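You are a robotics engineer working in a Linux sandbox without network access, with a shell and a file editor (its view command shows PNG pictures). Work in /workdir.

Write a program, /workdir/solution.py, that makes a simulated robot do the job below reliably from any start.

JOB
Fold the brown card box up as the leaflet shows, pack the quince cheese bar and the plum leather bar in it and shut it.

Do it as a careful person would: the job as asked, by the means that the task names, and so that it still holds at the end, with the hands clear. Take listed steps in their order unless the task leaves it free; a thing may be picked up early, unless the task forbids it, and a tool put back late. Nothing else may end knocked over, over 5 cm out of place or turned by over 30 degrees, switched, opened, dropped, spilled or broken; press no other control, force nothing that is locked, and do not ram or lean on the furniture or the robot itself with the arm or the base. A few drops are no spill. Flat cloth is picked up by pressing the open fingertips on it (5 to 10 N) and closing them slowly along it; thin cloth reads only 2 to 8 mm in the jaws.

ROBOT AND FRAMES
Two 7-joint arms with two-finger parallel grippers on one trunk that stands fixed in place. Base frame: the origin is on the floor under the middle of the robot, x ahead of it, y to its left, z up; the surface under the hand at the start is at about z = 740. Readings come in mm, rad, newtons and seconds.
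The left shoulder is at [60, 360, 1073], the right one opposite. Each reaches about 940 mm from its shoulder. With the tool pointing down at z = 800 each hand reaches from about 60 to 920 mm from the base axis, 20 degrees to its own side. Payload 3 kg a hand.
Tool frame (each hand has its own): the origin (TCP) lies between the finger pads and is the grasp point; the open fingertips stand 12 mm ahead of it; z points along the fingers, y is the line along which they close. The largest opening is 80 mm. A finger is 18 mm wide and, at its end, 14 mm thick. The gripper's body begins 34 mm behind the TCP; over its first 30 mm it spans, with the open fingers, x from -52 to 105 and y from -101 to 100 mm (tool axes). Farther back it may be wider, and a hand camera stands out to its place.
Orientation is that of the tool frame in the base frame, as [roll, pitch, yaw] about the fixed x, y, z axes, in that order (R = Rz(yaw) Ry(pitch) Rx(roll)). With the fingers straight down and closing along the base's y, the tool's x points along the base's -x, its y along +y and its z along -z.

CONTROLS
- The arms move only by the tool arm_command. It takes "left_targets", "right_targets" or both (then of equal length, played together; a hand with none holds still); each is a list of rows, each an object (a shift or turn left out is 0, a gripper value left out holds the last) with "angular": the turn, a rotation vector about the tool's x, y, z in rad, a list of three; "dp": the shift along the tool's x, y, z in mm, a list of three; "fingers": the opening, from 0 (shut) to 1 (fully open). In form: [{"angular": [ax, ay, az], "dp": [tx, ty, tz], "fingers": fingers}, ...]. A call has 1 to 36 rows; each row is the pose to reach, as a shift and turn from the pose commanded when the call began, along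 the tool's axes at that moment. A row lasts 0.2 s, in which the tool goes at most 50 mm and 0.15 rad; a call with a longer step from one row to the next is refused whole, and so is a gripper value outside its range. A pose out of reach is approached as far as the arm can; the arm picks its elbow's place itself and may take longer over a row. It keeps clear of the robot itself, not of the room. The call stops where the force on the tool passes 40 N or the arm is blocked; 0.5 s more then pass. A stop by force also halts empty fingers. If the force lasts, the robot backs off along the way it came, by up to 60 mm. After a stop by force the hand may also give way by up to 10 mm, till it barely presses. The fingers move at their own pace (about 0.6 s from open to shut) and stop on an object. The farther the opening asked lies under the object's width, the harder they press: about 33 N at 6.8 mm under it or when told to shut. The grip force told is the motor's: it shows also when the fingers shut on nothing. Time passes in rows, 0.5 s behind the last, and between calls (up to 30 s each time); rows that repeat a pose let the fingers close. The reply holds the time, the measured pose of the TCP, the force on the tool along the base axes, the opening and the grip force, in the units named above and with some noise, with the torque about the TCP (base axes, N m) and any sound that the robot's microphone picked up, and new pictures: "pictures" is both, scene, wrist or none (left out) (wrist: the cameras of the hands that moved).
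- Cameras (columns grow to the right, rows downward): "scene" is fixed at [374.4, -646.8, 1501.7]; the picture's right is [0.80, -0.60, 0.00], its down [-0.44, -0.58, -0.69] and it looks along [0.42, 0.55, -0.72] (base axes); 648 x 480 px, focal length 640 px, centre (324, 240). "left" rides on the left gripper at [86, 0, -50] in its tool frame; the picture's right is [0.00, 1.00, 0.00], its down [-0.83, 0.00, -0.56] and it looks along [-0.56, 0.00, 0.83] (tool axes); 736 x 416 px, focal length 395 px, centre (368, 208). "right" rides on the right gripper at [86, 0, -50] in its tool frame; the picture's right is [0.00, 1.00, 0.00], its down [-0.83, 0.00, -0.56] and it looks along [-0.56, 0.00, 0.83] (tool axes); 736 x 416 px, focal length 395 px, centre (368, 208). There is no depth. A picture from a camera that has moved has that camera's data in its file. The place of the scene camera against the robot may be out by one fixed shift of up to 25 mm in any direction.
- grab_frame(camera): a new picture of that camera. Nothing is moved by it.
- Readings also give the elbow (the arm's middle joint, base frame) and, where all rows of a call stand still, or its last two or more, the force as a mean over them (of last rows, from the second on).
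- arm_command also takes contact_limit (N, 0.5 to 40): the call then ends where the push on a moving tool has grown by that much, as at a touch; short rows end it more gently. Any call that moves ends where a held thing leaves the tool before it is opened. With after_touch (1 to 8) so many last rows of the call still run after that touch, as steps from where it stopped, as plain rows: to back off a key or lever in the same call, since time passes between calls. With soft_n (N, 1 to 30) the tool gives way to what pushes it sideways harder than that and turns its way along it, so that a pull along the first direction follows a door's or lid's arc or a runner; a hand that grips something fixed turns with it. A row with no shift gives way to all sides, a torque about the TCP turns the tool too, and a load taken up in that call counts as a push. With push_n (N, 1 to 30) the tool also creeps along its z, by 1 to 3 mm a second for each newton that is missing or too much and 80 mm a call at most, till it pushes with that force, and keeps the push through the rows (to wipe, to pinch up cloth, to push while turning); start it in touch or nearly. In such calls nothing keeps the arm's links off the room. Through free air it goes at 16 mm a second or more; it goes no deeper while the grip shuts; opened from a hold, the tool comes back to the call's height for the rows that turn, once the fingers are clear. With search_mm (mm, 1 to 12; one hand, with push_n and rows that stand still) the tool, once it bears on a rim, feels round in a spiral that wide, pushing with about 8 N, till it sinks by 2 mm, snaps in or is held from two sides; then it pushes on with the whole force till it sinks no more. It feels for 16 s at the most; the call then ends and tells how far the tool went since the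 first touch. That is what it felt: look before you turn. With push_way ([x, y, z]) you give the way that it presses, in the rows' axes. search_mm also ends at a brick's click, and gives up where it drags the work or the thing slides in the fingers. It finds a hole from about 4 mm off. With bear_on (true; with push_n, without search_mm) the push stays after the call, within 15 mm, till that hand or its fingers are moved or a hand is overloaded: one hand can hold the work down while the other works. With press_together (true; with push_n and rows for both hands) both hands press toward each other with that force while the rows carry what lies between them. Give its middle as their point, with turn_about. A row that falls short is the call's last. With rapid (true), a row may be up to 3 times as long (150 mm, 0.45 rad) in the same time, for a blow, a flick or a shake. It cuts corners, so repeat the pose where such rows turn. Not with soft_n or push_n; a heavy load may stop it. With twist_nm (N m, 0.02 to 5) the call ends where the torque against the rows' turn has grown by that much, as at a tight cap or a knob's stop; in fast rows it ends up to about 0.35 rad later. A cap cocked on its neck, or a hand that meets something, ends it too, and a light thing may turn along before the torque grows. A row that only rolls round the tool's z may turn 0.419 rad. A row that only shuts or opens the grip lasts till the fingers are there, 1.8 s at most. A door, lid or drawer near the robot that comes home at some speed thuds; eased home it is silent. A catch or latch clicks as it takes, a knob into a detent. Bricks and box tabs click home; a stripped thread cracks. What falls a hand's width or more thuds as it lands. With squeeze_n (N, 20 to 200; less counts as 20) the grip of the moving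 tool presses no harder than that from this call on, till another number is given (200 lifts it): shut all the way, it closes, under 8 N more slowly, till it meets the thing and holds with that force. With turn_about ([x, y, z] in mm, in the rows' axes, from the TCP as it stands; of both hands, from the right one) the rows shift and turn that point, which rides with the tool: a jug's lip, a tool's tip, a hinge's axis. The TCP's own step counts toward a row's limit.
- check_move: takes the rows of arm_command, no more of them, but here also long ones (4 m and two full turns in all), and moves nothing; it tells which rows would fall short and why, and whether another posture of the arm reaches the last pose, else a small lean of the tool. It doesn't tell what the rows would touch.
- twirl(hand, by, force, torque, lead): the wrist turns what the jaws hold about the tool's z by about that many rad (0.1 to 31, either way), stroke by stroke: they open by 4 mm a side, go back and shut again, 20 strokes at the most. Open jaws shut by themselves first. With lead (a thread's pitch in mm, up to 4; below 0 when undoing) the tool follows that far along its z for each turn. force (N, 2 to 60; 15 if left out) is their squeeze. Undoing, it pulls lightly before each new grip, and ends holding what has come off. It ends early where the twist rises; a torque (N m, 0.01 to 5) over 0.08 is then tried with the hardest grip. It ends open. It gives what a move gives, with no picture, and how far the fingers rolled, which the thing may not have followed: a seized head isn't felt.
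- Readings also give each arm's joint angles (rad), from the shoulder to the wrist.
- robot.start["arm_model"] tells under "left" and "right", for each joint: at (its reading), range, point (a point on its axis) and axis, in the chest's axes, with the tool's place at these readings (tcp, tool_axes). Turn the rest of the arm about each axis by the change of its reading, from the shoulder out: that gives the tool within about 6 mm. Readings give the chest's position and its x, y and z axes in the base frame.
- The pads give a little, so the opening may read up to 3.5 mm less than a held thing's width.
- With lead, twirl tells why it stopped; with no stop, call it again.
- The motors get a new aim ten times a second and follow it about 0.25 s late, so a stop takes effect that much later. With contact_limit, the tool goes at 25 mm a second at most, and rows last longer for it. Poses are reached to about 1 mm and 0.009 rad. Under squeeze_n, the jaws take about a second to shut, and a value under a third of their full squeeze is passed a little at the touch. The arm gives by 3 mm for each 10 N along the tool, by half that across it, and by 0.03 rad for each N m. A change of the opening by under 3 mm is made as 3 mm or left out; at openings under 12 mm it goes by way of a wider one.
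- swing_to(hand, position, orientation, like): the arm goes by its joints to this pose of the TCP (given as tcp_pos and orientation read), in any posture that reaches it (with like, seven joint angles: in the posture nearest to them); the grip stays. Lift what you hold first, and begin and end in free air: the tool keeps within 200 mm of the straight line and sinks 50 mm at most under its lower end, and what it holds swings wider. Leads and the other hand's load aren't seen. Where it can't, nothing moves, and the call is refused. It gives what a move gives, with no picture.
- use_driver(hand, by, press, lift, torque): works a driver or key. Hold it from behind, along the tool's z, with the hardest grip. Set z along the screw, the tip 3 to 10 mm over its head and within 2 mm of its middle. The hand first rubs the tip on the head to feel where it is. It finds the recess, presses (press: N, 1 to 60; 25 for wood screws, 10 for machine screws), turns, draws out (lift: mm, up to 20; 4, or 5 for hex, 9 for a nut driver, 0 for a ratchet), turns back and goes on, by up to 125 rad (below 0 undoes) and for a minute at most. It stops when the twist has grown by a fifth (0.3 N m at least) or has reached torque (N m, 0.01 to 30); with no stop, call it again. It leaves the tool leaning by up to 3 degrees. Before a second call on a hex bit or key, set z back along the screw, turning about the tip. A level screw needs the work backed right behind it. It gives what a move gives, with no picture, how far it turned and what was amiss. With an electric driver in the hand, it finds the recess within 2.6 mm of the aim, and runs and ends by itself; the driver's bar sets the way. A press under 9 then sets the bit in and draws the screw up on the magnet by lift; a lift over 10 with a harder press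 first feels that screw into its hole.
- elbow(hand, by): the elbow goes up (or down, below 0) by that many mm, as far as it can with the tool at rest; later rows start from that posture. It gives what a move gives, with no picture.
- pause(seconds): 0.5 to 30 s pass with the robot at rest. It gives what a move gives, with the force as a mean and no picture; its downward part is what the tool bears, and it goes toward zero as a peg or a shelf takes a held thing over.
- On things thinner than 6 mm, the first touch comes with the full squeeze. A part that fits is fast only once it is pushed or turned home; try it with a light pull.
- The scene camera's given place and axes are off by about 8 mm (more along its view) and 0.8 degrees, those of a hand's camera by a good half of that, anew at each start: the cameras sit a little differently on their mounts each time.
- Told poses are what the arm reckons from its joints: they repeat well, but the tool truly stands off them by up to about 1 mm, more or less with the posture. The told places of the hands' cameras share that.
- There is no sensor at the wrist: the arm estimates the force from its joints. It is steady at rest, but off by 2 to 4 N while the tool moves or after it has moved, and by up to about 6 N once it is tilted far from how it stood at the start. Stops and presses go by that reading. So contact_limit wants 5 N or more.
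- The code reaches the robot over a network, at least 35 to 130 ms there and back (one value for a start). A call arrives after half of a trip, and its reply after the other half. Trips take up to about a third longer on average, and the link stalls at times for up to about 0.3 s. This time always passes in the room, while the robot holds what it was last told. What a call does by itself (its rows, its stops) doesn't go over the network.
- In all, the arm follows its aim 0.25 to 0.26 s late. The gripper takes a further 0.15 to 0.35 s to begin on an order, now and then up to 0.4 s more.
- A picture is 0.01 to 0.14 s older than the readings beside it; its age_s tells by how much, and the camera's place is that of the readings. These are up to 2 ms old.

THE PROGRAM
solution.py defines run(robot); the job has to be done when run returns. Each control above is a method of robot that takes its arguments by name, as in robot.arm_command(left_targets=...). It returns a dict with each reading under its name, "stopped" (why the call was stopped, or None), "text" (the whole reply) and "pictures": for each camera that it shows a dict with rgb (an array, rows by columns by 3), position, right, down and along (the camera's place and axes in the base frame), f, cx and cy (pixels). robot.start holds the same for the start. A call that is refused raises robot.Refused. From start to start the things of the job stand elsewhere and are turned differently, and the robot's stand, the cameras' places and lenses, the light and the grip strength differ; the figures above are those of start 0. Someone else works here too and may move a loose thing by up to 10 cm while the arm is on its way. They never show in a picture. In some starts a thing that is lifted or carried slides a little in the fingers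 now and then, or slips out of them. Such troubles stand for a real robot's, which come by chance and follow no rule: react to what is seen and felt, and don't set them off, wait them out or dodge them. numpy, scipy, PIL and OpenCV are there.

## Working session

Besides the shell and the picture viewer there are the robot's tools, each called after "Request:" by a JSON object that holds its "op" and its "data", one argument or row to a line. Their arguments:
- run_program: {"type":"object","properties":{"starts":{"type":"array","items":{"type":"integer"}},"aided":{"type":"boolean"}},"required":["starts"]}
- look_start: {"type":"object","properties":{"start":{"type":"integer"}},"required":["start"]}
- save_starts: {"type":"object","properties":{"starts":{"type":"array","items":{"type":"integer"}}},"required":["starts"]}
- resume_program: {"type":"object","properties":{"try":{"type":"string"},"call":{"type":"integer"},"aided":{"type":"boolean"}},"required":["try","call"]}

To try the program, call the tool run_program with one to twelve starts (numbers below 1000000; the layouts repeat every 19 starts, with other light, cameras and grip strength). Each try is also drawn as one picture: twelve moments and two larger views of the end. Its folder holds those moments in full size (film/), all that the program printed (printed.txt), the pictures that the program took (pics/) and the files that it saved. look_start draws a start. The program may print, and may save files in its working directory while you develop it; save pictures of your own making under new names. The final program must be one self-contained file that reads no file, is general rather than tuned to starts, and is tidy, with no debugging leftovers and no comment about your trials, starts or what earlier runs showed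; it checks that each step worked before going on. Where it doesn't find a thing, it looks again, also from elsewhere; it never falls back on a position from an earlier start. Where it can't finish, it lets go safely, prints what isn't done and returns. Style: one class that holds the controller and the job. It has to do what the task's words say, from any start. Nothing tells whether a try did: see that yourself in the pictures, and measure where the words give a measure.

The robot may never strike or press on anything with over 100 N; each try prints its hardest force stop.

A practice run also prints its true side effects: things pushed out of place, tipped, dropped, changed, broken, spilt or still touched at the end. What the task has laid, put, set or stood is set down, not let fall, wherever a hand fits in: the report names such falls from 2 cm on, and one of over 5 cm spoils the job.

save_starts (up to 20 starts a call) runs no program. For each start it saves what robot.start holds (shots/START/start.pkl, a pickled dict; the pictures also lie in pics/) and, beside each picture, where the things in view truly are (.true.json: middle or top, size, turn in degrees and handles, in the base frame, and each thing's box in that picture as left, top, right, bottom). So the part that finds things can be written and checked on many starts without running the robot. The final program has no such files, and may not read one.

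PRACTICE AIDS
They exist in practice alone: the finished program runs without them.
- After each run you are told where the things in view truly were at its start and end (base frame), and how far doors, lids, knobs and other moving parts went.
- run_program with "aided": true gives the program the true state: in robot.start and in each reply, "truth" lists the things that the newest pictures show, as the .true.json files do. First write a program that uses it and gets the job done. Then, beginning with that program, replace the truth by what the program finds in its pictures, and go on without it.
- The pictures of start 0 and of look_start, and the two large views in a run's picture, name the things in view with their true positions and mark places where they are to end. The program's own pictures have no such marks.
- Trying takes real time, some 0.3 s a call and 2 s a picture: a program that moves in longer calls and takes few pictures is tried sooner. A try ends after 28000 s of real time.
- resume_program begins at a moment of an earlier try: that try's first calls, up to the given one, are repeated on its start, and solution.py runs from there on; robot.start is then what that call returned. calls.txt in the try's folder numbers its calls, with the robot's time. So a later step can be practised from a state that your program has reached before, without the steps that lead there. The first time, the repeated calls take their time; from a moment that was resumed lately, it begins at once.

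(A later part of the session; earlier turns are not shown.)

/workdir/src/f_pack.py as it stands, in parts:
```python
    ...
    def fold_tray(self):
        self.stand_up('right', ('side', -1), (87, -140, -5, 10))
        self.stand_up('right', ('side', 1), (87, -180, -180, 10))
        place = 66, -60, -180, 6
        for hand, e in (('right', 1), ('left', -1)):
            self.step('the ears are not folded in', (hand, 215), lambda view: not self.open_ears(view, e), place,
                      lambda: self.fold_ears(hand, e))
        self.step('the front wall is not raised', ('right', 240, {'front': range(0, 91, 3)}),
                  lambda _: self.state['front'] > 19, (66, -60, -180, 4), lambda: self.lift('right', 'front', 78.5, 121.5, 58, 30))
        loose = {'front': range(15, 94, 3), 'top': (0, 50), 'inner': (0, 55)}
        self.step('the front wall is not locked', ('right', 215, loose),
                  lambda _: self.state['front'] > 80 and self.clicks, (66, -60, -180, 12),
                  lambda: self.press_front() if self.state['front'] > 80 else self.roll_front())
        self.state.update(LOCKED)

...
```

Request:
{"op": "run_program", "data": {
  "starts": [0,3,6,7,13,14,1,5],
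  "aided": true
}}

```text
start 0: the program ran to its end; ended at 793 s after 371 calls; force stops 2, the hardest at 40 N; side effects: none; picture: runs/045_start0/film.png
truly, at the start (base frame, mm): brown card box middle [685.0, -94.0, 741.0], turned -155.0 degrees; quince cheese bar middle [622.0, 224.0, 750.0], turned 64.0 degrees; brown card box inside top [686.0, -95.0, 743.0], turned -155.0 degrees; plum leather bar middle [845.0, 185.0, 750.0], turned 88.0 degrees; brown card box right back ear middle [628.0, -243.0, 741.0], turned to 0.0 degrees (shut 90.0, open 0.0); brown card box inner wall middle [615.0, 55.0, 741.0], turned to 0.0 degrees (shut 90.0, open 0.0); brown card box right lid wing middle [683.0, -337.0, 741.0], turned to 0.0 degrees (shut 90.0, open 0.0); brown card box back wall middle [733.0, -194.0, 741.0], turned to -0.0 degrees (shut 90.0, open 0.0); brown card box left front ear middle [742.0, 57.0, 741.0], turned to -0.0 degrees (shut 90.0, open 0.0); brown card box wall top middle [626.0, 31.0, 741.0], turned to -0.0 degrees (shut 90.0, open 0.0); brown card box right side middle [581.0, -143.0, 741.0], turned to 0.0 degrees (shut 90.0, open 0.0); brown card box lid middle [778.0, -289.0, 741.0], turned to 0.0 degrees (shut 90.0, open 0.0); brown card box front wall middle [638.0, 6.0, 741.0], turned to -0.0 degrees (shut 90.0, open 0.0); brown card box lid flap middle [821.0, -381.0, 741.0], turned to 0.0 degrees (shut 90.0, open 0.0); brown card box left back ear middle [837.0, -144.0, 741.0], turned to 0.0 degrees (shut 90.0, open 0.0); brown card box left lid wing middle [874.0, -247.0, 741.0], turned to 0.0 degrees (shut 90.0, open 0.0)
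truly, at the end (base frame, mm): brown card box wall top middle [610.0, 285.0, 790.0], turned to 82.9 degrees (shut 90.0, open 0.0); brown card box front wall middle [610.0, 288.0, 766.0], turned to 89.4 degrees (shut 90.0, open 0.0); brown card box inner wall middle [610.0, 281.0, 767.0], turned to 96.1 degrees (shut 90.0, open 0.0); brown card box lid flap middle [611.0, 277.0, 764.0], turned to 86.1 degrees (shut 90.0, open 0.0); brown card box lid middle [612.0, 195.0, 787.0], turned to 93.7 degrees (shut 90.0, open 0.0); brown card box right lid wing middle [526.0, 195.0, 768.0], turned to 93.9 degrees (shut 90.0, open 0.0); brown card box right side middle [520.0, 199.0, 766.0], turned to 89.5 degrees (shut 90.0, open 0.0); brown card box left side middle [704.0, 203.0, 766.0], turned to 89.6 degrees (shut 90.0, open 0.0); brown card box back wall middle [614.0, 114.0, 766.0], turned to 88.2 degrees (shut 90.0, open 0.0)
truly, parts that move: brown card box right back ear turns from 90 (shut) to 0 (open) degrees: 0 at the start, -25.6 to 147.2 on the way, 89.5 at the end; brown card box inner wall turns from 90 (shut) to 0 (open) degrees: 0 at the start, 0 to 107.6 on the way, 96.1 at the end; brown card box right lid wing turns from 90 (shut) to 0 (open) degrees: 0 at the start, 0 to 158.9 on the way, 93.9 at the end; brown card box back wall turns from 90 (shut) to 0 (open) degrees: -0 at the start, -0.7 to 90.5 on the way, 88.2 at the end; brown card box left front ear turns from 90 (shut) to 0 (open) degrees: -0 at the start, -27.9 to 147.5 on the way, 89.6 at the end; brown card box wall top turns from 90 (shut) to 0 (open) degrees: -0 at the start, -0.1 to 98 on the way, 82.9 at the end; brown card box right side turns from 90 (shut) to 0 (open) degrees: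 0 at the start, 0 to 145.3 on the way, 89.5 at the end; brown card box lid turns from 90 (shut) to 0 (open) degrees: 0 at the start, -2.3 to 93.7 on the way, 93.7 at the end
Moving the quince cheese bar: the left hand was stopped: stopped in row 6 (left hand): the held thing left the tool; the commanded pose is now the measured one
Moving the quince cheese bar: the quince cheese bar is not in the fingers
While a side is not bent: the right hand was stopped: stopped in row 24 (right hand): the force on the tool passed its limit at 40 N (the readings are from after the stop); the commanded pose is now the measured one
While a side is not bent: the right hand was stopped: stopped in row 13 (right hand): the force on the tool passed its limit at 40 N (the readings are from after the stop); the commanded pose is now the measured one
The box is folded, packed and shut.

start 3: the program ran to its end; ended at 772 s after 365 calls; force stops 0; side effects: none; picture: runs/045_start3/film.png
truly, at the start (base frame, mm): brown card box middle [684.0, -155.0, 741.0], turned 155.0 degrees; quince cheese bar middle [582.0, 165.0, 750.0], turned 53.0 degrees; brown card box inside top [684.0, -156.0, 743.0], turned 155.0 degrees; plum leather bar middle [766.0, 89.0, 750.0], turned 106.0 degrees; brown card box right front ear middle [628.0, -4.0, 741.0], turned to -0.0 degrees (shut 90.0, open 0.0); brown card box right lid wing middle [495.0, -309.0, 741.0], turned to 0.0 degrees (shut 90.0, open 0.0); brown card box right back ear middle [533.0, -205.0, 741.0], turned to 0.0 degrees (shut 90.0, open 0.0); brown card box inner wall middle [755.0, -6.0, 741.0], turned to 0.0 degrees (shut 90.0, open 0.0); brown card box wall top middle [743.0, -30.0, 741.0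], turned to -0.0 degrees (shut 90.0, open 0.0); brown card box lid middle [592.0, -351.0, 741.0], turned to -0.0 degrees (shut 90.0, open 0.0); brown card box front wall middle [732.0, -55.0, 741.0], turned to -0.0 degrees (shut 90.0, open 0.0); brown card box back wall middle [637.0, -255.0, 741.0], turned to -0.0 degrees (shut 90.0, open 0.0); brown card box right side middle [580.0, -106.0, 741.0], turned to 0.0 degrees (shut 90.0, open 0.0); brown card box lid flap middle [549.0, -442.0, 741.0], turned to 0.0 degrees (shut 90.0, open 0.0); brown card box left lid wing middle [687.0, -398.0, 741.0], turned to 0.0 degrees (shut 90.0, open 0.0); brown card box left back ear middle [742.0, -304.0, 741.0], turned to 0.0 degrees (shut 90.0, open 0.0)
truly, at the end (base frame, mm): brown card box wall top middle [615.0, 286.0, 790.0], turned to 81.3 degrees (shut 90.0, open 0.0); brown card box front wall middle [615.0, 289.0, 766.0], turned to 89.5 degrees (shut 90.0, open 0.0); brown card box inner wall middle [615.0, 282.0, 767.0], turned to 97.7 degrees (shut 90.0, open 0.0); brown card box lid flap middle [615.0, 277.0, 765.0], turned to 85.5 degrees (shut 90.0, open 0.0); brown card box lid middle [615.0, 195.0, 787.0], turned to 94.2 degrees (shut 90.0, open 0.0); brown card box right lid wing middle [529.0, 197.0, 768.0], turned to 91.1 degrees (shut 90.0, open 0.0); brown card box right side middle [523.0, 201.0, 766.0], turned to 89.5 degrees (shut 90.0, open 0.0); brown card box left lid wing middle [702.0, 198.0, 768.0], turned to 91.5 degrees (shut 90.0, open 0.0); brown card box left side middle [707.0, 203.0, 766.0], turned to 90.0 degrees (shut 90.0, open 0.0); brown card box back wall middle [616.0, 114.0, 766.0], turned to 87.5 degrees (shut 90.0, open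 0.0)
truly, parts that move: brown card box right front ear turns from 90 (shut) to 0 (open) degrees: -0 at the start, -28.6 to 147.2 on the way, 89.6 at the end; brown card box right lid wing turns from 90 (shut) to 0 (open) degrees: 0 at the start, 0 to 155.2 on the way, 91.1 at the end; brown card box right back ear turns from 90 (shut) to 0 (open) degrees: 0 at the start, -28.5 to 146.2 on the way, 89.4 at the end; brown card box inner wall turns from 90 (shut) to 0 (open) degrees: 0 at the start, 0 to 108.3 on the way, 97.7 at the end; brown card box wall top turns from 90 (shut) to 0 (open) degrees: -0 at the start, -0.1 to 97.7 on the way, 81.3 at the end; brown card box lid turns from 90 (shut) to 0 (open) degrees: -0 at the start, -2.3 to 94.2 on the way, 94.2 at the end; brown card box front wall turns from 90 (shut) to 0 (open) degrees: -0 at the start, -2.6 to 90.9 on the way, 89.5 at the end; brown card box back wall turns from 90 (shut) to 0 (open) degrees: -0 at the start, -0.8 to 90.5 on the way, 87.5 at the end
The box is folded, packed and shut.

start 6: the program ran to its end; ended at 797 s after 370 calls; force stops 0; side effects: none; picture: runs/045_start6/film.png
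truly, at the start (base frame, mm): brown card box middle [675.0, -325.0, 741.0], turned 157.0 degrees; quince cheese bar middle [661.0, -36.0, 750.0], turned -21.0 degrees; brown card box inside top [675.0, -326.0, 743.0], turned 157.0 degrees; plum leather bar middle [848.0, -23.0, 750.0], turned -107.0 degrees; brown card box right back ear middle [526.0, -382.0, 741.0], turned to 0.0 degrees (shut 90.0, open 0.0); brown card box back wall middle [632.0, -427.0, 741.0], turned to -0.0 degrees (shut 90.0, open 0.0); brown card box right lid wing middle [493.0, -486.0, 741.0], turned to 0.0 degrees (shut 90.0, open 0.0); brown card box right side middle [569.0, -280.0, 741.0], turned to 0.0 degrees (shut 90.0, open 0.0); brown card box lid middle [592.0, -524.0, 741.0], turned to -0.0 degrees (shut 90.0, open 0.0); brown card box right front ear middle [613.0, -176.0, 741.0], turned to -0.0 degrees (shut 90.0, open 0.0); brown card box left back ear middle [739.0, -471.0, 741.0], turned to 0.0 degrees (shut 90.0, open 0.0); brown card box lid flap middle [552.0, -617.0, 741.0], turned to 0.0 degrees (shut 90.0, open 0.0); brown card box left lid wing middle [688.0, -568.0, 741.0], turned to 0.0 degrees (shut 90.0, open 0.0); brown card box left side middle [782.0, -370.0, 741.0], turned to 0.0 degrees (shut 90.0, open 0.0); brown card box front wall middle [718.0, -223.0, 741.0], turned to -0.0 degrees (shut 90.0, open 0.0); brown card box inner wall middle [739.0, -173.0, 741.0], turned to -0.0 degrees (shut 90.0, open 0.0)
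truly, at the end (base frame, mm): brown card box wall top middle [610.0, 283.0, 790.0], turned to 81.4 degrees (shut 90.0, open 0.0); brown card box front wall middle [610.0, 286.0, 766.0], turned to 89.5 degrees (shut 90.0, open 0.0); brown card box lid flap middle [610.0, 275.0, 771.0], turned to 87.4 degrees (shut 90.0, open 0.0); brown card box inner wall middle [610.0, 279.0, 767.0], turned to 97.6 degrees (shut 90.0, open 0.0); brown card box lid middle [611.0, 192.0, 790.0], turned to 92.1 degrees (shut 90.0, open 0.0); brown card box right lid wing middle [525.0, 195.0, 772.0], turned to 92.9 degrees (shut 90.0, open 0.0); brown card box right side middle [519.0, 199.0, 766.0], turned to 89.4 degrees (shut 90.0, open 0.0); brown card box left side middle [702.0, 200.0, 766.0], turned to 89.8 degrees (shut 90.0, open 0.0); brown card box back wall middle [612.0, 112.0, 766.0], turned to 87.3 degrees (shut 90.0, open 0.0); leaflet middle [989.0, -344.0, 873.0], turned -94.0 degrees
truly, parts that move: brown card box right back ear turns from 90 (shut) to 0 (open) degrees: 0 at the start, -23 to 147.1 on the way, 89.4 at the end; brown card box back wall turns from 90 (shut) to 0 (open) degrees: -0 at the start, -0.9 to 90.5 on the way, 87.3 at the end; brown card box right lid wing turns from 90 (shut) to 0 (open) degrees: 0 at the start, 0 to 157.3 on the way, 92.9 at the end; brown card box right side turns from 90 (shut) to 0 (open) degrees: 0 at the start, 0 to 144.4 on the way, 89.4 at the end; brown card box lid turns from 90 (shut) to 0 (open) degrees: -0 at the start, -2.3 to 92.1 on the way, 92.1 at the end; brown card box right front ear turns from 90 (shut) to 0 (open) degrees: -0 at the start, -23 to 147.5 on the way, 89.6 at the end; brown card box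 left back ear turns from 90 (shut) to 0 (open) degrees: 0 at the start, -26.3 to 147.2 on the way, 89.4 at the end; brown card box lid flap turns from 90 (shut) to 0 (open) degrees: 0 at the start, -0.1 to 110.2 on the way, 87.4 at the end
The box is folded, packed and shut.

start 7: the program ran to its end; ended at 553 s after 274 calls; force stops 3, the hardest at 40 N; side effects: none; picture: runs/045_start7/film.png
truly, at the start (base frame, mm): brown card box middle [701.0, -188.0, 741.0], turned -178.0 degrees; quince cheese bar middle [660.0, 140.0, 750.0], turned -129.0 degrees; brown card box inside top [701.0, -190.0, 743.0], turned -178.0 degrees; plum leather bar middle [881.0, 165.0, 750.0], turned 116.0 degrees; brown card box right back ear middle [590.0, -303.0, 741.0], turned to 0.0 degrees (shut 90.0, open 0.0); brown card box right side middle [585.0, -193.0, 741.0], turned to 0.0 degrees (shut 90.0, open 0.0); brown card box back wall middle [705.0, -299.0, 741.0], turned to -0.0 degrees (shut 90.0, open 0.0); brown card box right lid wing middle [604.0, -412.0, 741.0], turned to 0.0 degrees (shut 90.0, open 0.0); brown card box lid middle [710.0, -404.0, 741.0], turned to 0.0 degrees (shut 90.0, open 0.0); brown card box right front ear middle [581.0, -81.0, 741.0], turned to -0.0 degrees (shut 90.0, open 0.0); brown card box left back ear middle [821.0, -294.0, 741.0], turned to 0.0 degrees (shut 90.0, open 0.0); brown card box front wall middle [696.0, -78.0, 741.0], turned to -0.0 degrees (shut 90.0, open 0.0); brown card box left side middle [816.0, -184.0, 741.0], turned to 0.0 degrees (shut 90.0, open 0.0); brown card box left lid wing middle [815.0, -403.0, 741.0], turned to 0.0 degrees (shut 90.0, open 0.0); brown card box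 wall top middle [695.0, -50.0, 741.0], turned to -0.0 degrees (shut 90.0, open 0.0); brown card box lid flap middle [714.0, -505.0, 741.0], turned to 0.0 degrees (shut 90.0, open 0.0)
truly, at the end (base frame, mm): brown card box middle [580.0, -83.0, 742.0], turned 9.0 degrees; brown card box inside top [580.0, -81.0, 743.0], turned 9.0 degrees; plum leather bar middle [785.0, 325.0, 750.0], turned 90.0 degrees; brown card box wall top middle [598.0, -198.0, 782.0], turned to 37.5 degrees (shut 90.0, open 0.0); brown card box inner wall middle [594.0, -177.0, 795.0], turned to 69.4 degrees (shut 90.0, open 0.0); brown card box front wall middle [596.0, -184.0, 760.0], turned to 51.2 degrees (shut 90.0, open 0.0); brown card box left front ear middle [529.0, -178.0, 768.0], turned to 83.8 degrees (shut 90.0, open 0.0); brown card box right front ear middle [656.0, -158.0, 767.0], turned to 84.6 degrees (shut 90.0, open 0.0); brown card box right lid wing middle [651.0, 150.0, 742.0], turned to 0.3 degrees (shut 90.0, open 0.0); brown card box lid middle [547.0, 131.0, 741.0], turned to 0.0 degrees (shut 90.0, open 0.0); brown card box left side middle [488.0, -97.0, 766.0], turned to 85.3 degrees (shut 90.0, open 0.0); brown card box right side middle [672.0, -69.0, 766.0], turned to 86.6 degrees (shut 90.0, open 0.0); brown card box left lid wing middle [442.0, 118.0, 742.0], turned to 0.2 degrees (shut 90.0, open 0.0)
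truly, parts that move: brown card box right back ear turns from 90 (shut) to 0 (open) degrees: 0 at the start, -25.6 to 146.9 on the way, 70.8 at the end; brown card box right side turns from 90 (shut) to 0 (open) degrees: 0 at the start, 0 to 145.3 on the way, 86.6 at the end; brown card box back wall turns from 90 (shut) to 0 (open) degrees: -0 at the start, -2.1 to 4.6 on the way, -0 at the end; brown card box right lid wing turns from 90 (shut) to 0 (open) degrees: 0 at the start, 0 to 0.3 on the way, 0.3 at the end; brown card box lid turns from 90 (shut) to 0 (open) degrees: 0 at the start, -1.1 to 0.7 on the way, 0 at the end; brown card box right front ear turns from 90 (shut) to 0 (open) degrees: -0 at the start, -25.6 to 147 on the way, 84.6 at the end; brown card box left back ear turns from 90 (shut) to 0 (open) degrees: 0 at the start, -22.6 to 147.4 on the way, 70.8 at the end; brown card box front wall turns from 90 (shut) to 0 (open) degrees: -0 at the start, -2.3 to 90.9 on the way, 51.2 at the end
While the front wall is not locked: the right hand was stopped: stopped in row 6 (left hand): the force on the tool passed its limit at 40 N (the readings are from after the stop); the commanded pose is now the measured one
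While the front wall is not locked: the box has moved
While the front wall is not locked: the right hand was stopped: stopped in row 1 (left hand): the force on the tool passed its limit at 40 N (the readings are from after the stop); the commanded pose is now the measured one
While the front wall is not locked: the right hand was stopped: stopped in row 1 (left hand): the force on the tool passed its limit at 40 N (the readings are from after the stop); the commanded pose is now the measured one
Given up: the front wall is not locked. Not done: folding the tray, folding the lid, packing and shutting

start 13: the program ran to its end; ended at 851 s after 393 calls; force stops 0; side effects: none; picture: runs/045_start13/film.png
truly, at the start (base frame, mm): brown card box middle [701.0, -147.0, 741.0], turned -174.0 degrees; quince cheese bar middle [667.0, 112.0, 750.0], turned 122.0 degrees; brown card box inside top [701.0, -149.0, 743.0], turned -174.0 degrees; plum leather bar middle [899.0, 167.0, 750.0], turned -5.0 degrees; brown card box right back ear middle [599.0, -270.0, 741.0], turned to 0.0 degrees (shut 90.0, open 0.0); brown card box right lid wing middle [621.0, -377.0, 741.0], turned to 0.0 degrees (shut 90.0, open 0.0); brown card box right side middle [586.0, -160.0, 741.0], turned to 0.0 degrees (shut 90.0, open 0.0); brown card box back wall middle [713.0, -258.0, 741.0], turned to -0.0 degrees (shut 90.0, open 0.0); brown card box lid middle [725.0, -362.0, 741.0], turned to 0.0 degrees (shut 90.0, open 0.0); brown card box right front ear middle [574.0, -49.0, 741.0], turned to -0.0 degrees (shut 90.0, open 0.0); brown card box lid flap middle [736.0, -463.0, 741.0], turned to 0.0 degrees (shut 90.0, open 0.0); brown card box left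 back ear middle [828.0, -244.0, 741.0], turned to 0.0 degrees (shut 90.0, open 0.0); brown card box left lid wing middle [830.0, -354.0, 741.0], turned to 0.0 degrees (shut 90.0, open 0.0); brown card box front wall middle [689.0, -37.0, 741.0], turned to -0.0 degrees (shut 90.0, open 0.0); brown card box left side middle [816.0, -135.0, 741.0], turned to 0.0 degrees (shut 90.0, open 0.0); brown card box wall top middle [686.0, -10.0, 741.0], turned to -0.0 degrees (shut 90.0, open 0.0)
truly, at the end (base frame, mm): brown card box wall top middle [659.0, 284.0, 790.0], turned to 80.8 degrees (shut 90.0, open 0.0); brown card box front wall middle [659.0, 287.0, 766.0], turned to 89.5 degrees (shut 90.0, open 0.0); brown card box inner wall middle [659.0, 280.0, 767.0], turned to 98.2 degrees (shut 90.0, open 0.0); brown card box lid flap middle [659.0, 275.0, 763.0], turned to 84.9 degrees (shut 90.0, open 0.0); brown card box lid middle [660.0, 193.0, 786.0], turned to 94.8 degrees (shut 90.0, open 0.0); brown card box right side middle [568.0, 199.0, 766.0], turned to 89.6 degrees (shut 90.0, open 0.0); brown card box right lid wing middle [574.0, 195.0, 767.0], turned to 92.6 degrees (shut 90.0, open 0.0); brown card box left side middle [752.0, 201.0, 766.0], turned to 89.9 degrees (shut 90.0, open 0.0); brown card box back wall middle [661.0, 113.0, 766.0], turned to 87.5 degrees (shut 90.0, open 0.0)
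truly, parts that move: brown card box right back ear turns from 90 (shut) to 0 (open) degrees: 0 at the start, -26.7 to 146.7 on the way, 89.4 at the end; brown card box right lid wing turns from 90 (shut) to 0 (open) degrees: 0 at the start, 0 to 156 on the way, 92.6 at the end; brown card box right side turns from 90 (shut) to 0 (open) degrees: 0 at the start, 0 to 145.7 on the way, 89.6 at the end; brown card box back wall turns from 90 (shut) to 0 (open) degrees: -0 at the start, -1.7 to 90.5 on the way, 87.5 at the end; brown card box lid turns from 90 (shut) to 0 (open) degrees: 0 at the start, -2.3 to 94.8 on the way, 94.8 at the end; brown card box right front ear turns from 90 (shut) to 0 (open) degrees: -0 at the start, -26.8 to 147 on the way, 89.6 at the end; brown card box lid flap turns from 90 (shut) to 0 (open) degrees: 0 at the start, 0 to 107.8 on the way, 84.9 at the end; brown card box left back ear turns from 90 (shut) to 0 (open) degrees: 0 at the start, -27.9 to 147.6 on the way, 89.4 at the end
Moving the quince cheese bar: the left hand was stopped: stopped in row 7 (left hand): the held thing left the tool; the commanded pose is now the measured one
The box is folded, packed and shut.

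start 14: the program ran to its end; ended at 795 s after 374 calls; force stops 1, the hardest at 40 N; side effects: none; picture: runs/045_start14/film.png
truly, at the start (base frame, mm): brown card box middle [729.0, -227.0, 741.0], turned -179.0 degrees; quince cheese bar middle [818.0, 205.0, 750.0], turned -9.0 degrees; brown card box inside top [729.0, -229.0, 743.0], turned -179.0 degrees; plum leather bar middle [890.0, 91.0, 750.0], turned -19.0 degrees; brown card box right side middle [613.0, -229.0, 741.0], turned to 0.0 degrees (shut 90.0, open 0.0); brown card box right back ear middle [615.0, -339.0, 741.0], turned to 0.0 degrees (shut 90.0, open 0.0); brown card box right front ear middle [612.0, -116.0, 741.0], turned to -0.0 degrees (shut 90.0, open 0.0); brown card box back wall middle [730.0, -338.0, 741.0], turned to -0.0 degrees (shut 90.0, open 0.0); brown card box right lid wing middle [626.0, -448.0, 741.0], turned to 0.0 degrees (shut 90.0, open 0.0); brown card box front wall middle [727.0, -116.0, 741.0], turned to -0.0 degrees (shut 90.0, open 0.0); brown card box wall top middle [727.0, -89.0, 741.0], turned to -0.0 degrees (shut 90.0, open 0.0); brown card box inner wall middle [726.0, -62.0, 741.0], turned to 0.0 degrees (shut 90.0, open 0.0); brown card box lid middle [732.0, -443.0, 741.0], turned to 0.0 degrees (shut 90.0, open 0.0); brown card box left side middle [844.0, -225.0, 741.0], turned to 0.0 degrees (shut 90.0, open 0.0); brown card box left back ear middle [846.0, -336.0, 741.0], turned to 0.0 degrees (shut 90.0, open 0.0); brown card box left front ear middle [843.0, -113.0, 741.0], turned to -0.0 degrees (shut 90.0, open 0.0)
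truly, at the end (base frame, mm): brown card box wall top middle [612.0, 281.0, 790.0], turned to 82.0 degrees (shut 90.0, open 0.0); brown card box front wall middle [612.0, 284.0, 766.0], turned to 89.5 degrees (shut 90.0, open 0.0); brown card box inner wall middle [612.0, 277.0, 767.0], turned to 97.1 degrees (shut 90.0, open 0.0); brown card box lid flap middle [612.0, 272.0, 765.0], turned to 85.7 degrees (shut 90.0, open 0.0); brown card box lid middle [612.0, 190.0, 787.0], turned to 94.1 degrees (shut 90.0, open 0.0); brown card box right lid wing middle [526.0, 193.0, 768.0], turned to 93.2 degrees (shut 90.0, open 0.0); brown card box right side middle [521.0, 197.0, 766.0], turned to 89.5 degrees (shut 90.0, open 0.0); brown card box left side middle [704.0, 197.0, 766.0], turned to 89.6 degrees (shut 90.0, open 0.0); brown card box back wall middle [612.0, 110.0, 766.0], turned to 87.7 degrees (shut 90.0, open 0.0)
truly, parts that move: brown card box right side turns from 90 (shut) to 0 (open) degrees: 0 at the start, 0 to 145.3 on the way, 89.5 at the end; brown card box right back ear turns from 90 (shut) to 0 (open) degrees: 0 at the start, -25.5 to 147.3 on the way, 89.4 at the end; brown card box right front ear turns from 90 (shut) to 0 (open) degrees: -0 at the start, -25.6 to 147.2 on the way, 89.6 at the end; brown card box back wall turns from 90 (shut) to 0 (open) degrees: -0 at the start, -1.2 to 90.5 on the way, 87.7 at the end; brown card box right lid wing turns from 90 (shut) to 0 (open) degrees: 0 at the start, 0 to 157.6 on the way, 93.2 at the end; brown card box front wall turns from 90 (shut) to 0 (open) degrees: -0 at the start, -0.4 to 90.7 on the way, 89.5 at the end; brown card box wall top turns from 90 (shut) to 0 (open) degrees: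 -0 at the start, -0.1 to 97.8 on the way, 82 at the end; brown card box inner wall turns from 90 (shut) to 0 (open) degrees: 0 at the start, 0 to 109.7 on the way, 97.1 at the end
While a side does not stand: the right hand was stopped: stopped in row 14 (right hand): the force on the tool passed its limit at 40 N (the readings are from after the stop); the commanded pose is now the measured one
The box is folded, packed and shut.

start 1: the program ran to its end; ended at 803 s after 381 calls; force stops 1, the hardest at 40 N; side effects: none; picture: runs/045_start1/film.png
truly, at the start (base frame, mm): brown card box middle [676.0, -277.0, 741.0], turned 160.0 degrees; quince cheese bar middle [605.0, 43.0, 750.0], turned -126.0 degrees; brown card box inside top [676.0, -278.0, 743.0], turned 160.0 degrees; plum leather bar middle [833.0, 47.0, 750.0], turned 43.0 degrees; brown card box right lid wing middle [503.0, -448.0, 741.0], turned to 0.0 degrees (shut 90.0, open 0.0); brown card box right back ear middle [531.0, -342.0, 741.0], turned to 0.0 degrees (shut 90.0, open 0.0); brown card box lid middle [604.0, -480.0, 741.0], turned to 0.0 degrees (shut 90.0, open 0.0); brown card box back wall middle [639.0, -381.0, 741.0], turned to -0.0 degrees (shut 90.0, open 0.0); brown card box lid flap middle [570.0, -576.0, 741.0], turned to 0.0 degrees (shut 90.0, open 0.0); brown card box right side middle [567.0, -238.0, 741.0], turned to 0.0 degrees (shut 90.0, open 0.0); brown card box left lid wing middle [702.0, -519.0, 741.0], turned to 0.0 degrees (shut 90.0, open 0.0); brown card box left back ear middle [748.0, -419.0, 741.0], turned to 0.0 degrees (shut 90.0, open 0.0); brown card box right front ear middle [605.0, -132.0, 741.0], turned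 to -0.0 degrees (shut 90.0, open 0.0); brown card box left side middle [785.0, -316.0, 741.0], turned to 0.0 degrees (shut 90.0, open 0.0); brown card box front wall middle [714.0, -172.0, 741.0], turned to -0.0 degrees (shut 90.0, open 0.0)
truly, at the end (base frame, mm): brown card box wall top middle [610.0, 289.0, 790.0], turned to 79.4 degrees (shut 90.0, open 0.0); brown card box lid flap middle [610.0, 281.0, 774.0], turned to 88.0 degrees (shut 90.0, open 0.0); brown card box front wall middle [610.0, 293.0, 766.0], turned to 89.5 degrees (shut 90.0, open 0.0); brown card box inner wall middle [610.0, 285.0, 767.0], turned to 99.6 degrees (shut 90.0, open 0.0); brown card box lid middle [612.0, 199.0, 791.0], turned to 91.4 degrees (shut 90.0, open 0.0); brown card box right lid wing middle [525.0, 201.0, 773.0], turned to 91.9 degrees (shut 90.0, open 0.0); brown card box right side middle [520.0, 204.0, 766.0], turned to 89.5 degrees (shut 90.0, open 0.0); brown card box left side middle [703.0, 207.0, 766.0], turned to 89.8 degrees (shut 90.0, open 0.0); brown card box back wall middle [613.0, 118.0, 766.0], turned to 87.3 degrees (shut 90.0, open 0.0)
truly, parts that move: brown card box right lid wing turns from 90 (shut) to 0 (open) degrees: 0 at the start, 0 to 155.4 on the way, 91.9 at the end; brown card box right back ear turns from 90 (shut) to 0 (open) degrees: 0 at the start, -22.9 to 146.9 on the way, 89.4 at the end; brown card box lid turns from 90 (shut) to 0 (open) degrees: 0 at the start, -2.3 to 91.4 on the way, 91.4 at the end; brown card box back wall turns from 90 (shut) to 0 (open) degrees: -0 at the start, -1.2 to 90.5 on the way, 87.3 at the end; brown card box lid flap turns from 90 (shut) to 0 (open) degrees: 0 at the start, 0 to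 108.6 on the way, 88 at the end; brown card box right side turns from 90 (shut) to 0 (open) degrees: 0 at the start, 0 to 144.3 on the way, 89.5 at the end; brown card box left lid wing turns from 90 (shut) to 0 (open) degrees: 0 at the start, 0 to 160.6 on the way, 95.8 at the end; brown card box left back ear turns from 90 (shut) to 0 (open) degrees: 0 at the start, -27.9 to 147.6 on the way, 89.4 at the end
Moving the quince cheese bar: the left hand was stopped: stopped in row 15 (left hand): the force on the tool passed its limit at 40 N (the readings are from after the stop); the commanded pose is now the measured one
The box is folded, packed and shut.

start 5: the program ran to its end; ended at 797 s after 375 calls; force stops 1, the hardest at 40 N; side effects: none; picture: runs/045_start5/film.png
truly, at the start (base frame, mm): brown card box middle [702.0, -107.0, 741.0], turned 175.0 degrees; quince cheese bar middle [687.0, 233.0, 750.0], turned 85.0 degrees; brown card box inside top [702.0, -109.0, 743.0], turned 175.0 degrees; plum leather bar middle [808.0, 105.0, 750.0], turned -5.0 degrees; brown card box right back ear middle [577.0, -207.0, 741.0], turned to 0.0 degrees (shut 90.0, open 0.0); brown card box right lid wing middle [578.0, -317.0, 741.0], turned to 0.0 degrees (shut 90.0, open 0.0); brown card box right side middle [586.0, -97.0, 741.0], turned to 0.0 degrees (shut 90.0, open 0.0); brown card box inner wall middle [716.0, 58.0, 741.0], turned to 0.0 degrees (shut 90.0, open 0.0); brown card box right front ear middle [596.0, 15.0, 741.0], turned to -0.0 degrees (shut 90.0, open 0.0); brown card box wall top middle [713.0, 31.0, 741.0], turned to -0.0 degrees (shut 90.0, open 0.0); brown card box back wall middle [692.0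, -217.0, 741.0], turned to -0.0 degrees (shut 90.0, open 0.0); brown card box front wall middle [711.0, 3.0, 741.0], turned to -0.0 degrees (shut 90.0, open 0.0); brown card box lid middle [683.0, -322.0, 741.0], turned to 0.0 degrees (shut 90.0, open 0.0); brown card box lid flap middle [675.0, -423.0, 741.0], turned to 0.0 degrees (shut 90.0, open 0.0); brown card box left front ear middle [826.0, -5.0, 741.0], turned to -0.0 degrees (shut 90.0, open 0.0)
truly, at the end (base frame, mm): brown card box wall top middle [610.0, 291.0, 790.0], turned to 83.0 degrees (shut 90.0, open 0.0); brown card box front wall middle [610.0, 295.0, 766.0], turned to 89.4 degrees (shut 90.0, open 0.0); brown card box inner wall middle [610.0, 288.0, 767.0], turned to 96.1 degrees (shut 90.0, open 0.0); brown card box lid flap middle [610.0, 283.0, 766.0], turned to 85.8 degrees (shut 90.0, open 0.0); brown card box lid middle [610.0, 201.0, 788.0], turned to 93.9 degrees (shut 90.0, open 0.0); brown card box right lid wing middle [524.0, 203.0, 769.0], turned to 92.6 degrees (shut 90.0, open 0.0); brown card box right side middle [518.0, 208.0, 766.0], turned to 89.4 degrees (shut 90.0, open 0.0); brown card box left side middle [701.0, 208.0, 766.0], turned to 89.9 degrees (shut 90.0, open 0.0); brown card box back wall middle [610.0, 120.0, 766.0], turned to 87.5 degrees (shut 90.0, open 0.0)
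truly, parts that move: brown card box right back ear turns from 90 (shut) to 0 (open) degrees: 0 at the start, -27.9 to 146.9 on the way, 89.4 at the end; brown card box right lid wing turns from 90 (shut) to 0 (open) degrees: 0 at the start, 0 to 155.4 on the way, 92.6 at the end; brown card box right side turns from 90 (shut) to 0 (open) degrees: 0 at the start, 0 to 146.6 on the way, 89.4 at the end; brown card box inner wall turns from 90 (shut) to 0 (open) degrees: 0 at the start, 0 to 109 on the way, 96.1 at the end; brown card box right front ear turns from 90 (shut) to 0 (open) degrees: -0 at the start, -27.9 to 147.1 on the way, 89.6 at the end; brown card box wall top turns from 90 (shut) to 0 (open) degrees: -0 at the start, -0.1 to 95.9 on the way, 83 at the end; brown card box back wall turns from 90 (shut) to 0 (open) degrees: -0 at the start, -1 to 90.5 on the way, 87.5 at the end; brown card box front wall turns from 90 (shut) to 0 (open) degrees: -0 at the start, -1.7 to 91.1 on the way, 89.4 at the end
While a side does not stand: the right hand was stopped: stopped in row 18 (right hand): the force on the tool passed its limit at 40 N (the readings are from after the stop); the commanded pose is now the measured one
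The box is folded, packed and shut.
```

```bash
cd /workdir; ls runs/045_start7; for s in 0 3 6 7 13 14 1 5; do echo "== $s"; grep -v "^ok.*bent\|ready" runs/045_start$s/loud.txt | sed 's/(the readings are.*//; s/the force on the tool passed its limit//; s/ears are not folded in/ears/' | cut -c1-130 | grep -v "^ok.*\(ears\|raised\|flat\)" ; done
```

```text
calls.txt
film
film.png
log.pkl
loud.txt
marks.pkl
pics
printed.txt
solution.py
trace.txt
== 0
survey t26 edge 523 end 500 err 1.4 0.4 0.7
  !! 19 stopped in row 6 (left hand): the held thing left the tool; the commanded pose is now the measured one
  !! 61 stopped in row 24 (right hand):  at 40 N 
  !! 69 stopped in row 13 (right hand):  at 40 N 
ok c93 t194 a side stand | s-=86 e-+=-10 e--=-10
ok c121 t268 a side stand | s+=87 e++=-11 e+-=-11
  !! 200 heard: click, click
  look 206 r t440 sh0.99 (70 -56 -179.8) front=90 top=50 inner=55 err x1.7 y0.9 yaw0.2 front0.2 top-32.9 inner-41.2 BAD
ok c206 t440 front wall locked | front=89 top=83 inner=96 s-=89 e-+=90 s+=90 e++=90
  look 257 l t545 sh0.79 (89 -125 -179.9) w+=7 err x0.7 y-0.4 yaw0.1 w+6.5 BAD
ok c276 t597 a wing stand | w+=92
  look 286 r t620 sh0.79 (89 85 0.4) w-=11 err x0.6 y1.2 yaw0.4 w-10.3 BAD
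  look 292 r t636 sh0.74 (90 89 -0.0) w-=44 err x1.3 y4.2 yaw-0.0 w--5.3 BAD
  look 293 r t636 sh0.74 (90 90 -0.0) w-=45 err x1.4 y4.7 yaw-0.0 w--5.1 BAD
  look 299 r t655 sh0.79 (94 90 0.2) w-=76 err x-0.4 y5.1 yaw0.2 w--0.9 BAD
ok c305 t673 a wing stand | w-=94
ok c370 t787 box shut | back=88 lid=94 flap=86 e--=90 e+-=90
== 3
survey t26 edge 521 end 499 err -0.3 0.4 -0.8
ok c76 t158 a side stand | s-=88 e-+=-12 e--=-12
ok c104 t229 a side stand | s+=86 e++=-8 e+-=-8
  !! 183 stopped in row 6 (right hand): the held thing left the tool; the commanded pose is now the measured one
  !! 193 heard: click, click
  look 200 r t418 sh0.99 (65 -57 179.3) front=90 top=50 inner=55 err x-2.0 y0.7 yaw-0.7 front0.4 top-32.2 inner-41.8 BAD
ok c200 t418 front wall locked | front=90 top=82 inner=97 s-=89 e-+=90 s+=89 e++=90
  look 244 l t511 sh0.85 (43 -129 176.6) w+=5 err x-2.9 y0.8 yaw-1.4 w+6.5 BAD
ok c270 t575 a wing stand | w+=92
  look 280 r t598 sh0.74 (88 82 -0.8) w-=14 err x-0.6 y1.3 yaw-0.8 w-13.0 BAD
  look 286 r t614 sh0.75 (88 84 -1.4) w-=47 err x-2.9 y4.2 yaw-0.4 w--3.1 BAD
  look 287 r t614 sh0.73 (88 85 -1.4) w-=48 err x-2.7 y4.8 yaw-0.4 w--2.7 BAD
  look 293 r t632 sh0.66 (86 84 -0.1) w-=77 err x-7.3 y3.1 yaw0.9 w-1.6 BAD
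ok c299 t650 a wing stand | w-=91
ok c364 t766 box shut | back=88 lid=94 flap=86 e--=89 e+-=89
== 6
survey t28 edge 522 end 350 err 1.2 0.8 -0.0
ok c84 t176 a side stand | s-=86 e-+=-8 e--=-8
ok c112 t250 a side stand | s+=86 e++=-10 e+-=-10
  !! 184 stopped in row 6 (right hand): the held thing left the tool; the commanded pose is now the measured one
  !! 192 heard: click, click
  look 198 r t428 sh0.99 (68 -58 -179.9) front=90 top=50 inner=55 err x0.2 y1.1 yaw0.1 front0.4 top-32.0 inner-42.1 BAD
ok c198 t428 front wall locked | front=90 top=82 inner=97 s-=89 e-+=90 s+=89 e++=90
  look 249 l t534 sh0.80 (86 -126 179.4) w+=7 err x-0.8 y0.3 yaw-0.6 w+6.6 BAD
  look 255 l t549 sh0.73 (84 -130 179.6) w+=47 err x-1.0 y-3.7 yaw-0.4 w+-3.1 BAD
  look 256 l t549 sh0.72 (84 -130 179.5) w+=47 err x-1.2 y-3.8 yaw-0.5 w+-3.0 BAD
ok c268 t586 a wing stand | w+=92
  look 278 r t609 sh0.61 (82 86 1.3) w-=3 err x-5.7 y2.3 yaw1.3 w-2.2 BAD
  look 280 r t612 sh0.68 (90 88 -0.3) w-=5 err x1.7 y3.7 yaw-0.3 w-4.8 BAD
  look 286 r t628 sh0.58 (85 86 0.3) w-=50 err x-5.6 y3.4 yaw1.3 w-0.6 BAD
  look 288 r t631 sh0.69 (93 87 -1.0) w-=46 err x1.9 y3.8 yaw0.0 w--3.8 BAD
  look 290 r t633 sh0.57 (84 86 0.7) w-=51 err x-6.8 y3.4 yaw1.7 w-1.3 BAD
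  look 292 r t635 sh0.74 (93 87 -0.9) w-=46 err x1.5 y4.4 yaw0.1 w--4.1 BAD
  look 298 r t654 sh0.72 (97 89 -1.0) w-=76 err x0.5 y4.6 yaw0.0 w--1.2 BAD
ok c304 t672 a wing stand | w-=93
  !! 368 swing left
ok c369 t791 box shut | back=87 lid=92 flap=87 e--=89 e+-=89
== 7
survey t26 edge 522 end 501 err 0.9 0.5 0.4
ok c74 t156 a side stand | s-=86 e-+=-10 e--=-10
ok c102 t228 a side stand | s+=85 e++=-8 e+-=-8
  !! 174 stopped in row 6 (left hand):  at 40 N 
  look 179 r t398 sh0.75 (70 -59 179.9) front=61 top=47 inner=54 err x0.9 y-9.0 yaw-0.1 front9.8 top-2.6 inner27.0 BAD
  look 181 l t402 sh0.58 (69 -77 179.9)  err x-0.3 y-26.6 yaw-0.1 BAD
  look 183 l t404 sh0.62 (69 -71 179.9)  err x0.2 y-21.0 yaw-0.1 BAD
  look 185 l t406 sh0.62 (69 -67 179.9)  err x0.4 y-17.2 yaw-0.1 BAD
  look 189 r t411 sh0.96 (70 -51 179.9) front=52 top=36 inner=42 err x1.1 y-0.7 yaw-0.1 front0.9 top-13.9 inner15.5 BAD
  !! 197 stopped in row 7 (right hand): the held thing left the tool; the commanded pose is now the measured one
  !! 229 stopped in row 1 (left hand):  at 40 N 
  look 234 r t486 sh0.97 (58 -45 -169.7) front=50 top=47 inner=53 err x0.6 y0.4 yaw0.3 front-0.8 top9.3 inner-16.5 BAD
  look 236 r t489 sh0.98 (58 -45 -169.7) front=51 top=47 inner=53 err x0.5 y0.2 yaw0.3 front-0.6 top9.3 inner-16.0 BAD
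  look 243 r t500 sh0.97 (68 -60 179.9) front=51 top=47 inner=53 err x2.1 y0.4 yaw-0.1 front-0.5 top9.5 inner-15.8 BAD
  !! 265 stopped in row 1 (left hand):  at 40 N 
  !! 269 heard: thud
  look 270 r t546 sh0.94 (59 -83 -171.1) front=51 top=47 inner=53 err x1.2 y0.2 yaw-0.1 front0.3 top9.2 inner-16.8 BAD
  look 272 r t548 sh0.96 (59 -83 -171.1) front=51 top=46 inner=53 err x1.2 y-0.1 yaw-0.1 front0.1 top9.0 inner-16.3 BAD
  !! 274 swing right
== 13
survey t26 edge 569 end 497 err -1.4 -0.8 0.2
  !! 19 stopped in row 7 (left hand): the held thing left the tool; the commanded pose is now the measured one
ok c89 t186 a side stand | s-=87 e-+=-10 e--=-10
ok c123 t277 a side stand | s+=87 e++=-11 e+-=-11
  !! 209 heard: click, click
  look 215 r t459 sh0.96 (66 -59 179.4) front=90 top=50 inner=55 err x-2.1 y0.6 yaw-0.6 front0.2 top-31.9 inner-42.2 BAD
ok c215 t459 front wall locked | front=90 top=82 inner=97 s-=89 e-+=90 s+=89 e++=90
  look 259 l t552 sh0.77 (44 -128 177.4) w+=7 err x-2.8 y-0.4 yaw-0.6 w+7.0 BAD
  look 273 l t579 sh0.75 (84 -131 179.6) w+=47 err x-2.1 y-3.6 yaw-0.4 w+-3.5 BAD
  look 279 l t597 sh0.78 (87 -132 179.4) w+=75 err x-2.1 y-3.8 yaw-0.6 w+-1.1 BAD
ok c291 t634 a wing stand | w+=96
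  look 301 r t657 sh0.79 (87 80 -0.4) w-=11 err x-1.1 y0.5 yaw-0.4 w-10.4 BAD
  look 307 r t673 sh0.72 (87 85 -0.9) w-=45 err x-1.4 y4.2 yaw0.1 w--5.8 BAD
  look 308 r t673 sh0.73 (87 86 -0.9) w-=45 err x-1.4 y4.6 yaw0.1 w--5.7 BAD
ok c326 t728 a wing stand | w-=93
  !! 391 swing left
ok c392 t846 box shut | back=88 lid=95 flap=85 e--=89 e+-=89
== 14
survey t27 edge 521 end 450 err 0.0 -1.0 -0.4
ok c74 t156 a side stand | s-=86 e-+=-9 e--=-9
  !! 92 stopped in row 14 (right hand):  at 40 N 
  !! 104 swing right
ok c117 t256 a side stand | s+=87 e++=-12 e+-=-12
  !! 196 heard: click, click
  look 202 r t428 sh0.94 (67 -61 179.5) front=89 top=50 inner=55 err x-0.7 y-0.7 yaw-0.5 front-0.1 top-31.8 inner-42.2 BAD
ok c202 t428 front wall locked | front=89 top=82 inner=97 s-=89 e-+=90 s+=89 e++=90
  look 246 l t520 sh0.96 (50 -128 177.3) w+=7 err x-0.7 y0.1 yaw-0.7 w+6.5 BAD
  look 253 l t531 sh0.98 (88 -126 179.6) w+=7 err x-0.4 y-0.7 yaw-0.4 w+6.4 BAD
ok c278 t600 a wing stand | w+=96
  look 288 r t622 sh0.77 (87 82 0.3) w-=7 err x-1.3 y-0.2 yaw0.3 w-6.2 BAD
ok c307 t675 a wing stand | w-=93
  !! 372 swing left
ok c373 t790 box shut | back=88 lid=94 flap=86 e--=89 e+-=89
== 1
survey t27 edge 521 end 401 err 0.8 0.3 0.3
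ok c74 t154 a side stand | s-=85 e-+=-8 e--=-8
ok c115 t254 a side stand | s+=87 e++=-11 e+-=-11
  !! 196 heard: click, click
  look 203 r t428 sh0.98 (66 -57 180.0) front=89 top=50 inner=55 err x0.1 y0.6 yaw-0.0 front-0.8 top-31.0 inner-43.1 BAD
ok c203 t428 front wall locked | front=90 top=81 inner=98 s-=89 e-+=90 s+=89 e++=90
  look 247 l t519 sh0.90 (51 -128 178.1) w+=7 err x-0.6 y0.2 yaw0.1 w+6.4 BAD
  look 254 l t530 sh0.84 (89 -125 179.9) w+=7 err x-0.2 y0.0 yaw-0.1 w+6.6 BAD
  look 260 l t545 sh0.74 (90 -129 -179.7) w+=47 err x0.7 y-3.8 yaw0.3 w+-3.0 BAD
  look 261 l t545 sh0.75 (90 -129 -179.6) w+=47 err x0.8 y-3.8 yaw0.4 w+-3.1 BAD
ok c279 t599 a wing stand | w+=96
  look 289 r t621 sh0.77 (83 85 0.6) w-=7 err x-1.6 y2.0 yaw0.6 w-6.2 BAD
  look 295 r t637 sh0.76 (83 89 0.5) w-=46 err x0.1 y3.6 yaw-0.5 w--4.2 BAD
  look 296 r t637 sh0.76 (83 89 0.5) w-=46 err x0.1 y3.7 yaw-0.5 w--3.9 BAD
ok c308 t672 a wing stand | w-=92
  !! 314 stopped in row 15 (left hand):  at 40 N 
  !! 379 swing left
ok c380 t798 box shut | back=87 lid=91 flap=88 e--=89 e+-=89
== 5
survey t26 edge 520 end 549 err -0.7 0.7 0.0
ok c74 t154 a side stand | s-=87 e-+=-11 e--=-11
  !! 98 stopped in row 18 (right hand):  at 40 N 
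ok c116 t249 a side stand | s+=86 e++=-10 e+-=-10
  !! 188 stopped in row 6 (right hand): the held thing left the tool; the commanded pose is now the measured one
  !! 196 heard: click, click
  look 202 r t423 sh0.96 (64 -60 179.8) front=89 top=50 inner=55 err x-2.5 y0.5 yaw-0.2 front-0.4 top-32.7 inner-41.4 BAD
ok c202 t423 front wall locked | front=89 top=83 inner=96 s-=89 e-+=90 s+=89 e++=90
  look 246 l t516 sh0.80 (48 -128 177.4) w+=5 err x-1.8 y-0.3 yaw-0.6 w+6.3 BAD
ok c272 t579 a wing stand | w+=92
  look 282 r t602 sh0.82 (84 83 0.2) w-=10 err x-1.3 y2.0 yaw0.2 w-9.2 BAD
  look 288 r t617 sh0.76 (84 85 -0.4) w-=45 err x-2.0 y3.8 yaw-0.4 w--5.2 BAD
  look 289 r t617 sh0.76 (84 85 -0.4) w-=45 err x-1.9 y4.1 yaw-0.4 w--5.3 BAD
  look 301 r t654 sh0.78 (90 85 -0.0) w-=89 err x-1.4 y3.8 yaw-0.0 w--0.8 BAD
ok c307 t672 a wing stand | w-=93
  !! 373 swing left
ok c374 t791 box shut | back=88 lid=94 flap=86 e--=89 e+-=89
```

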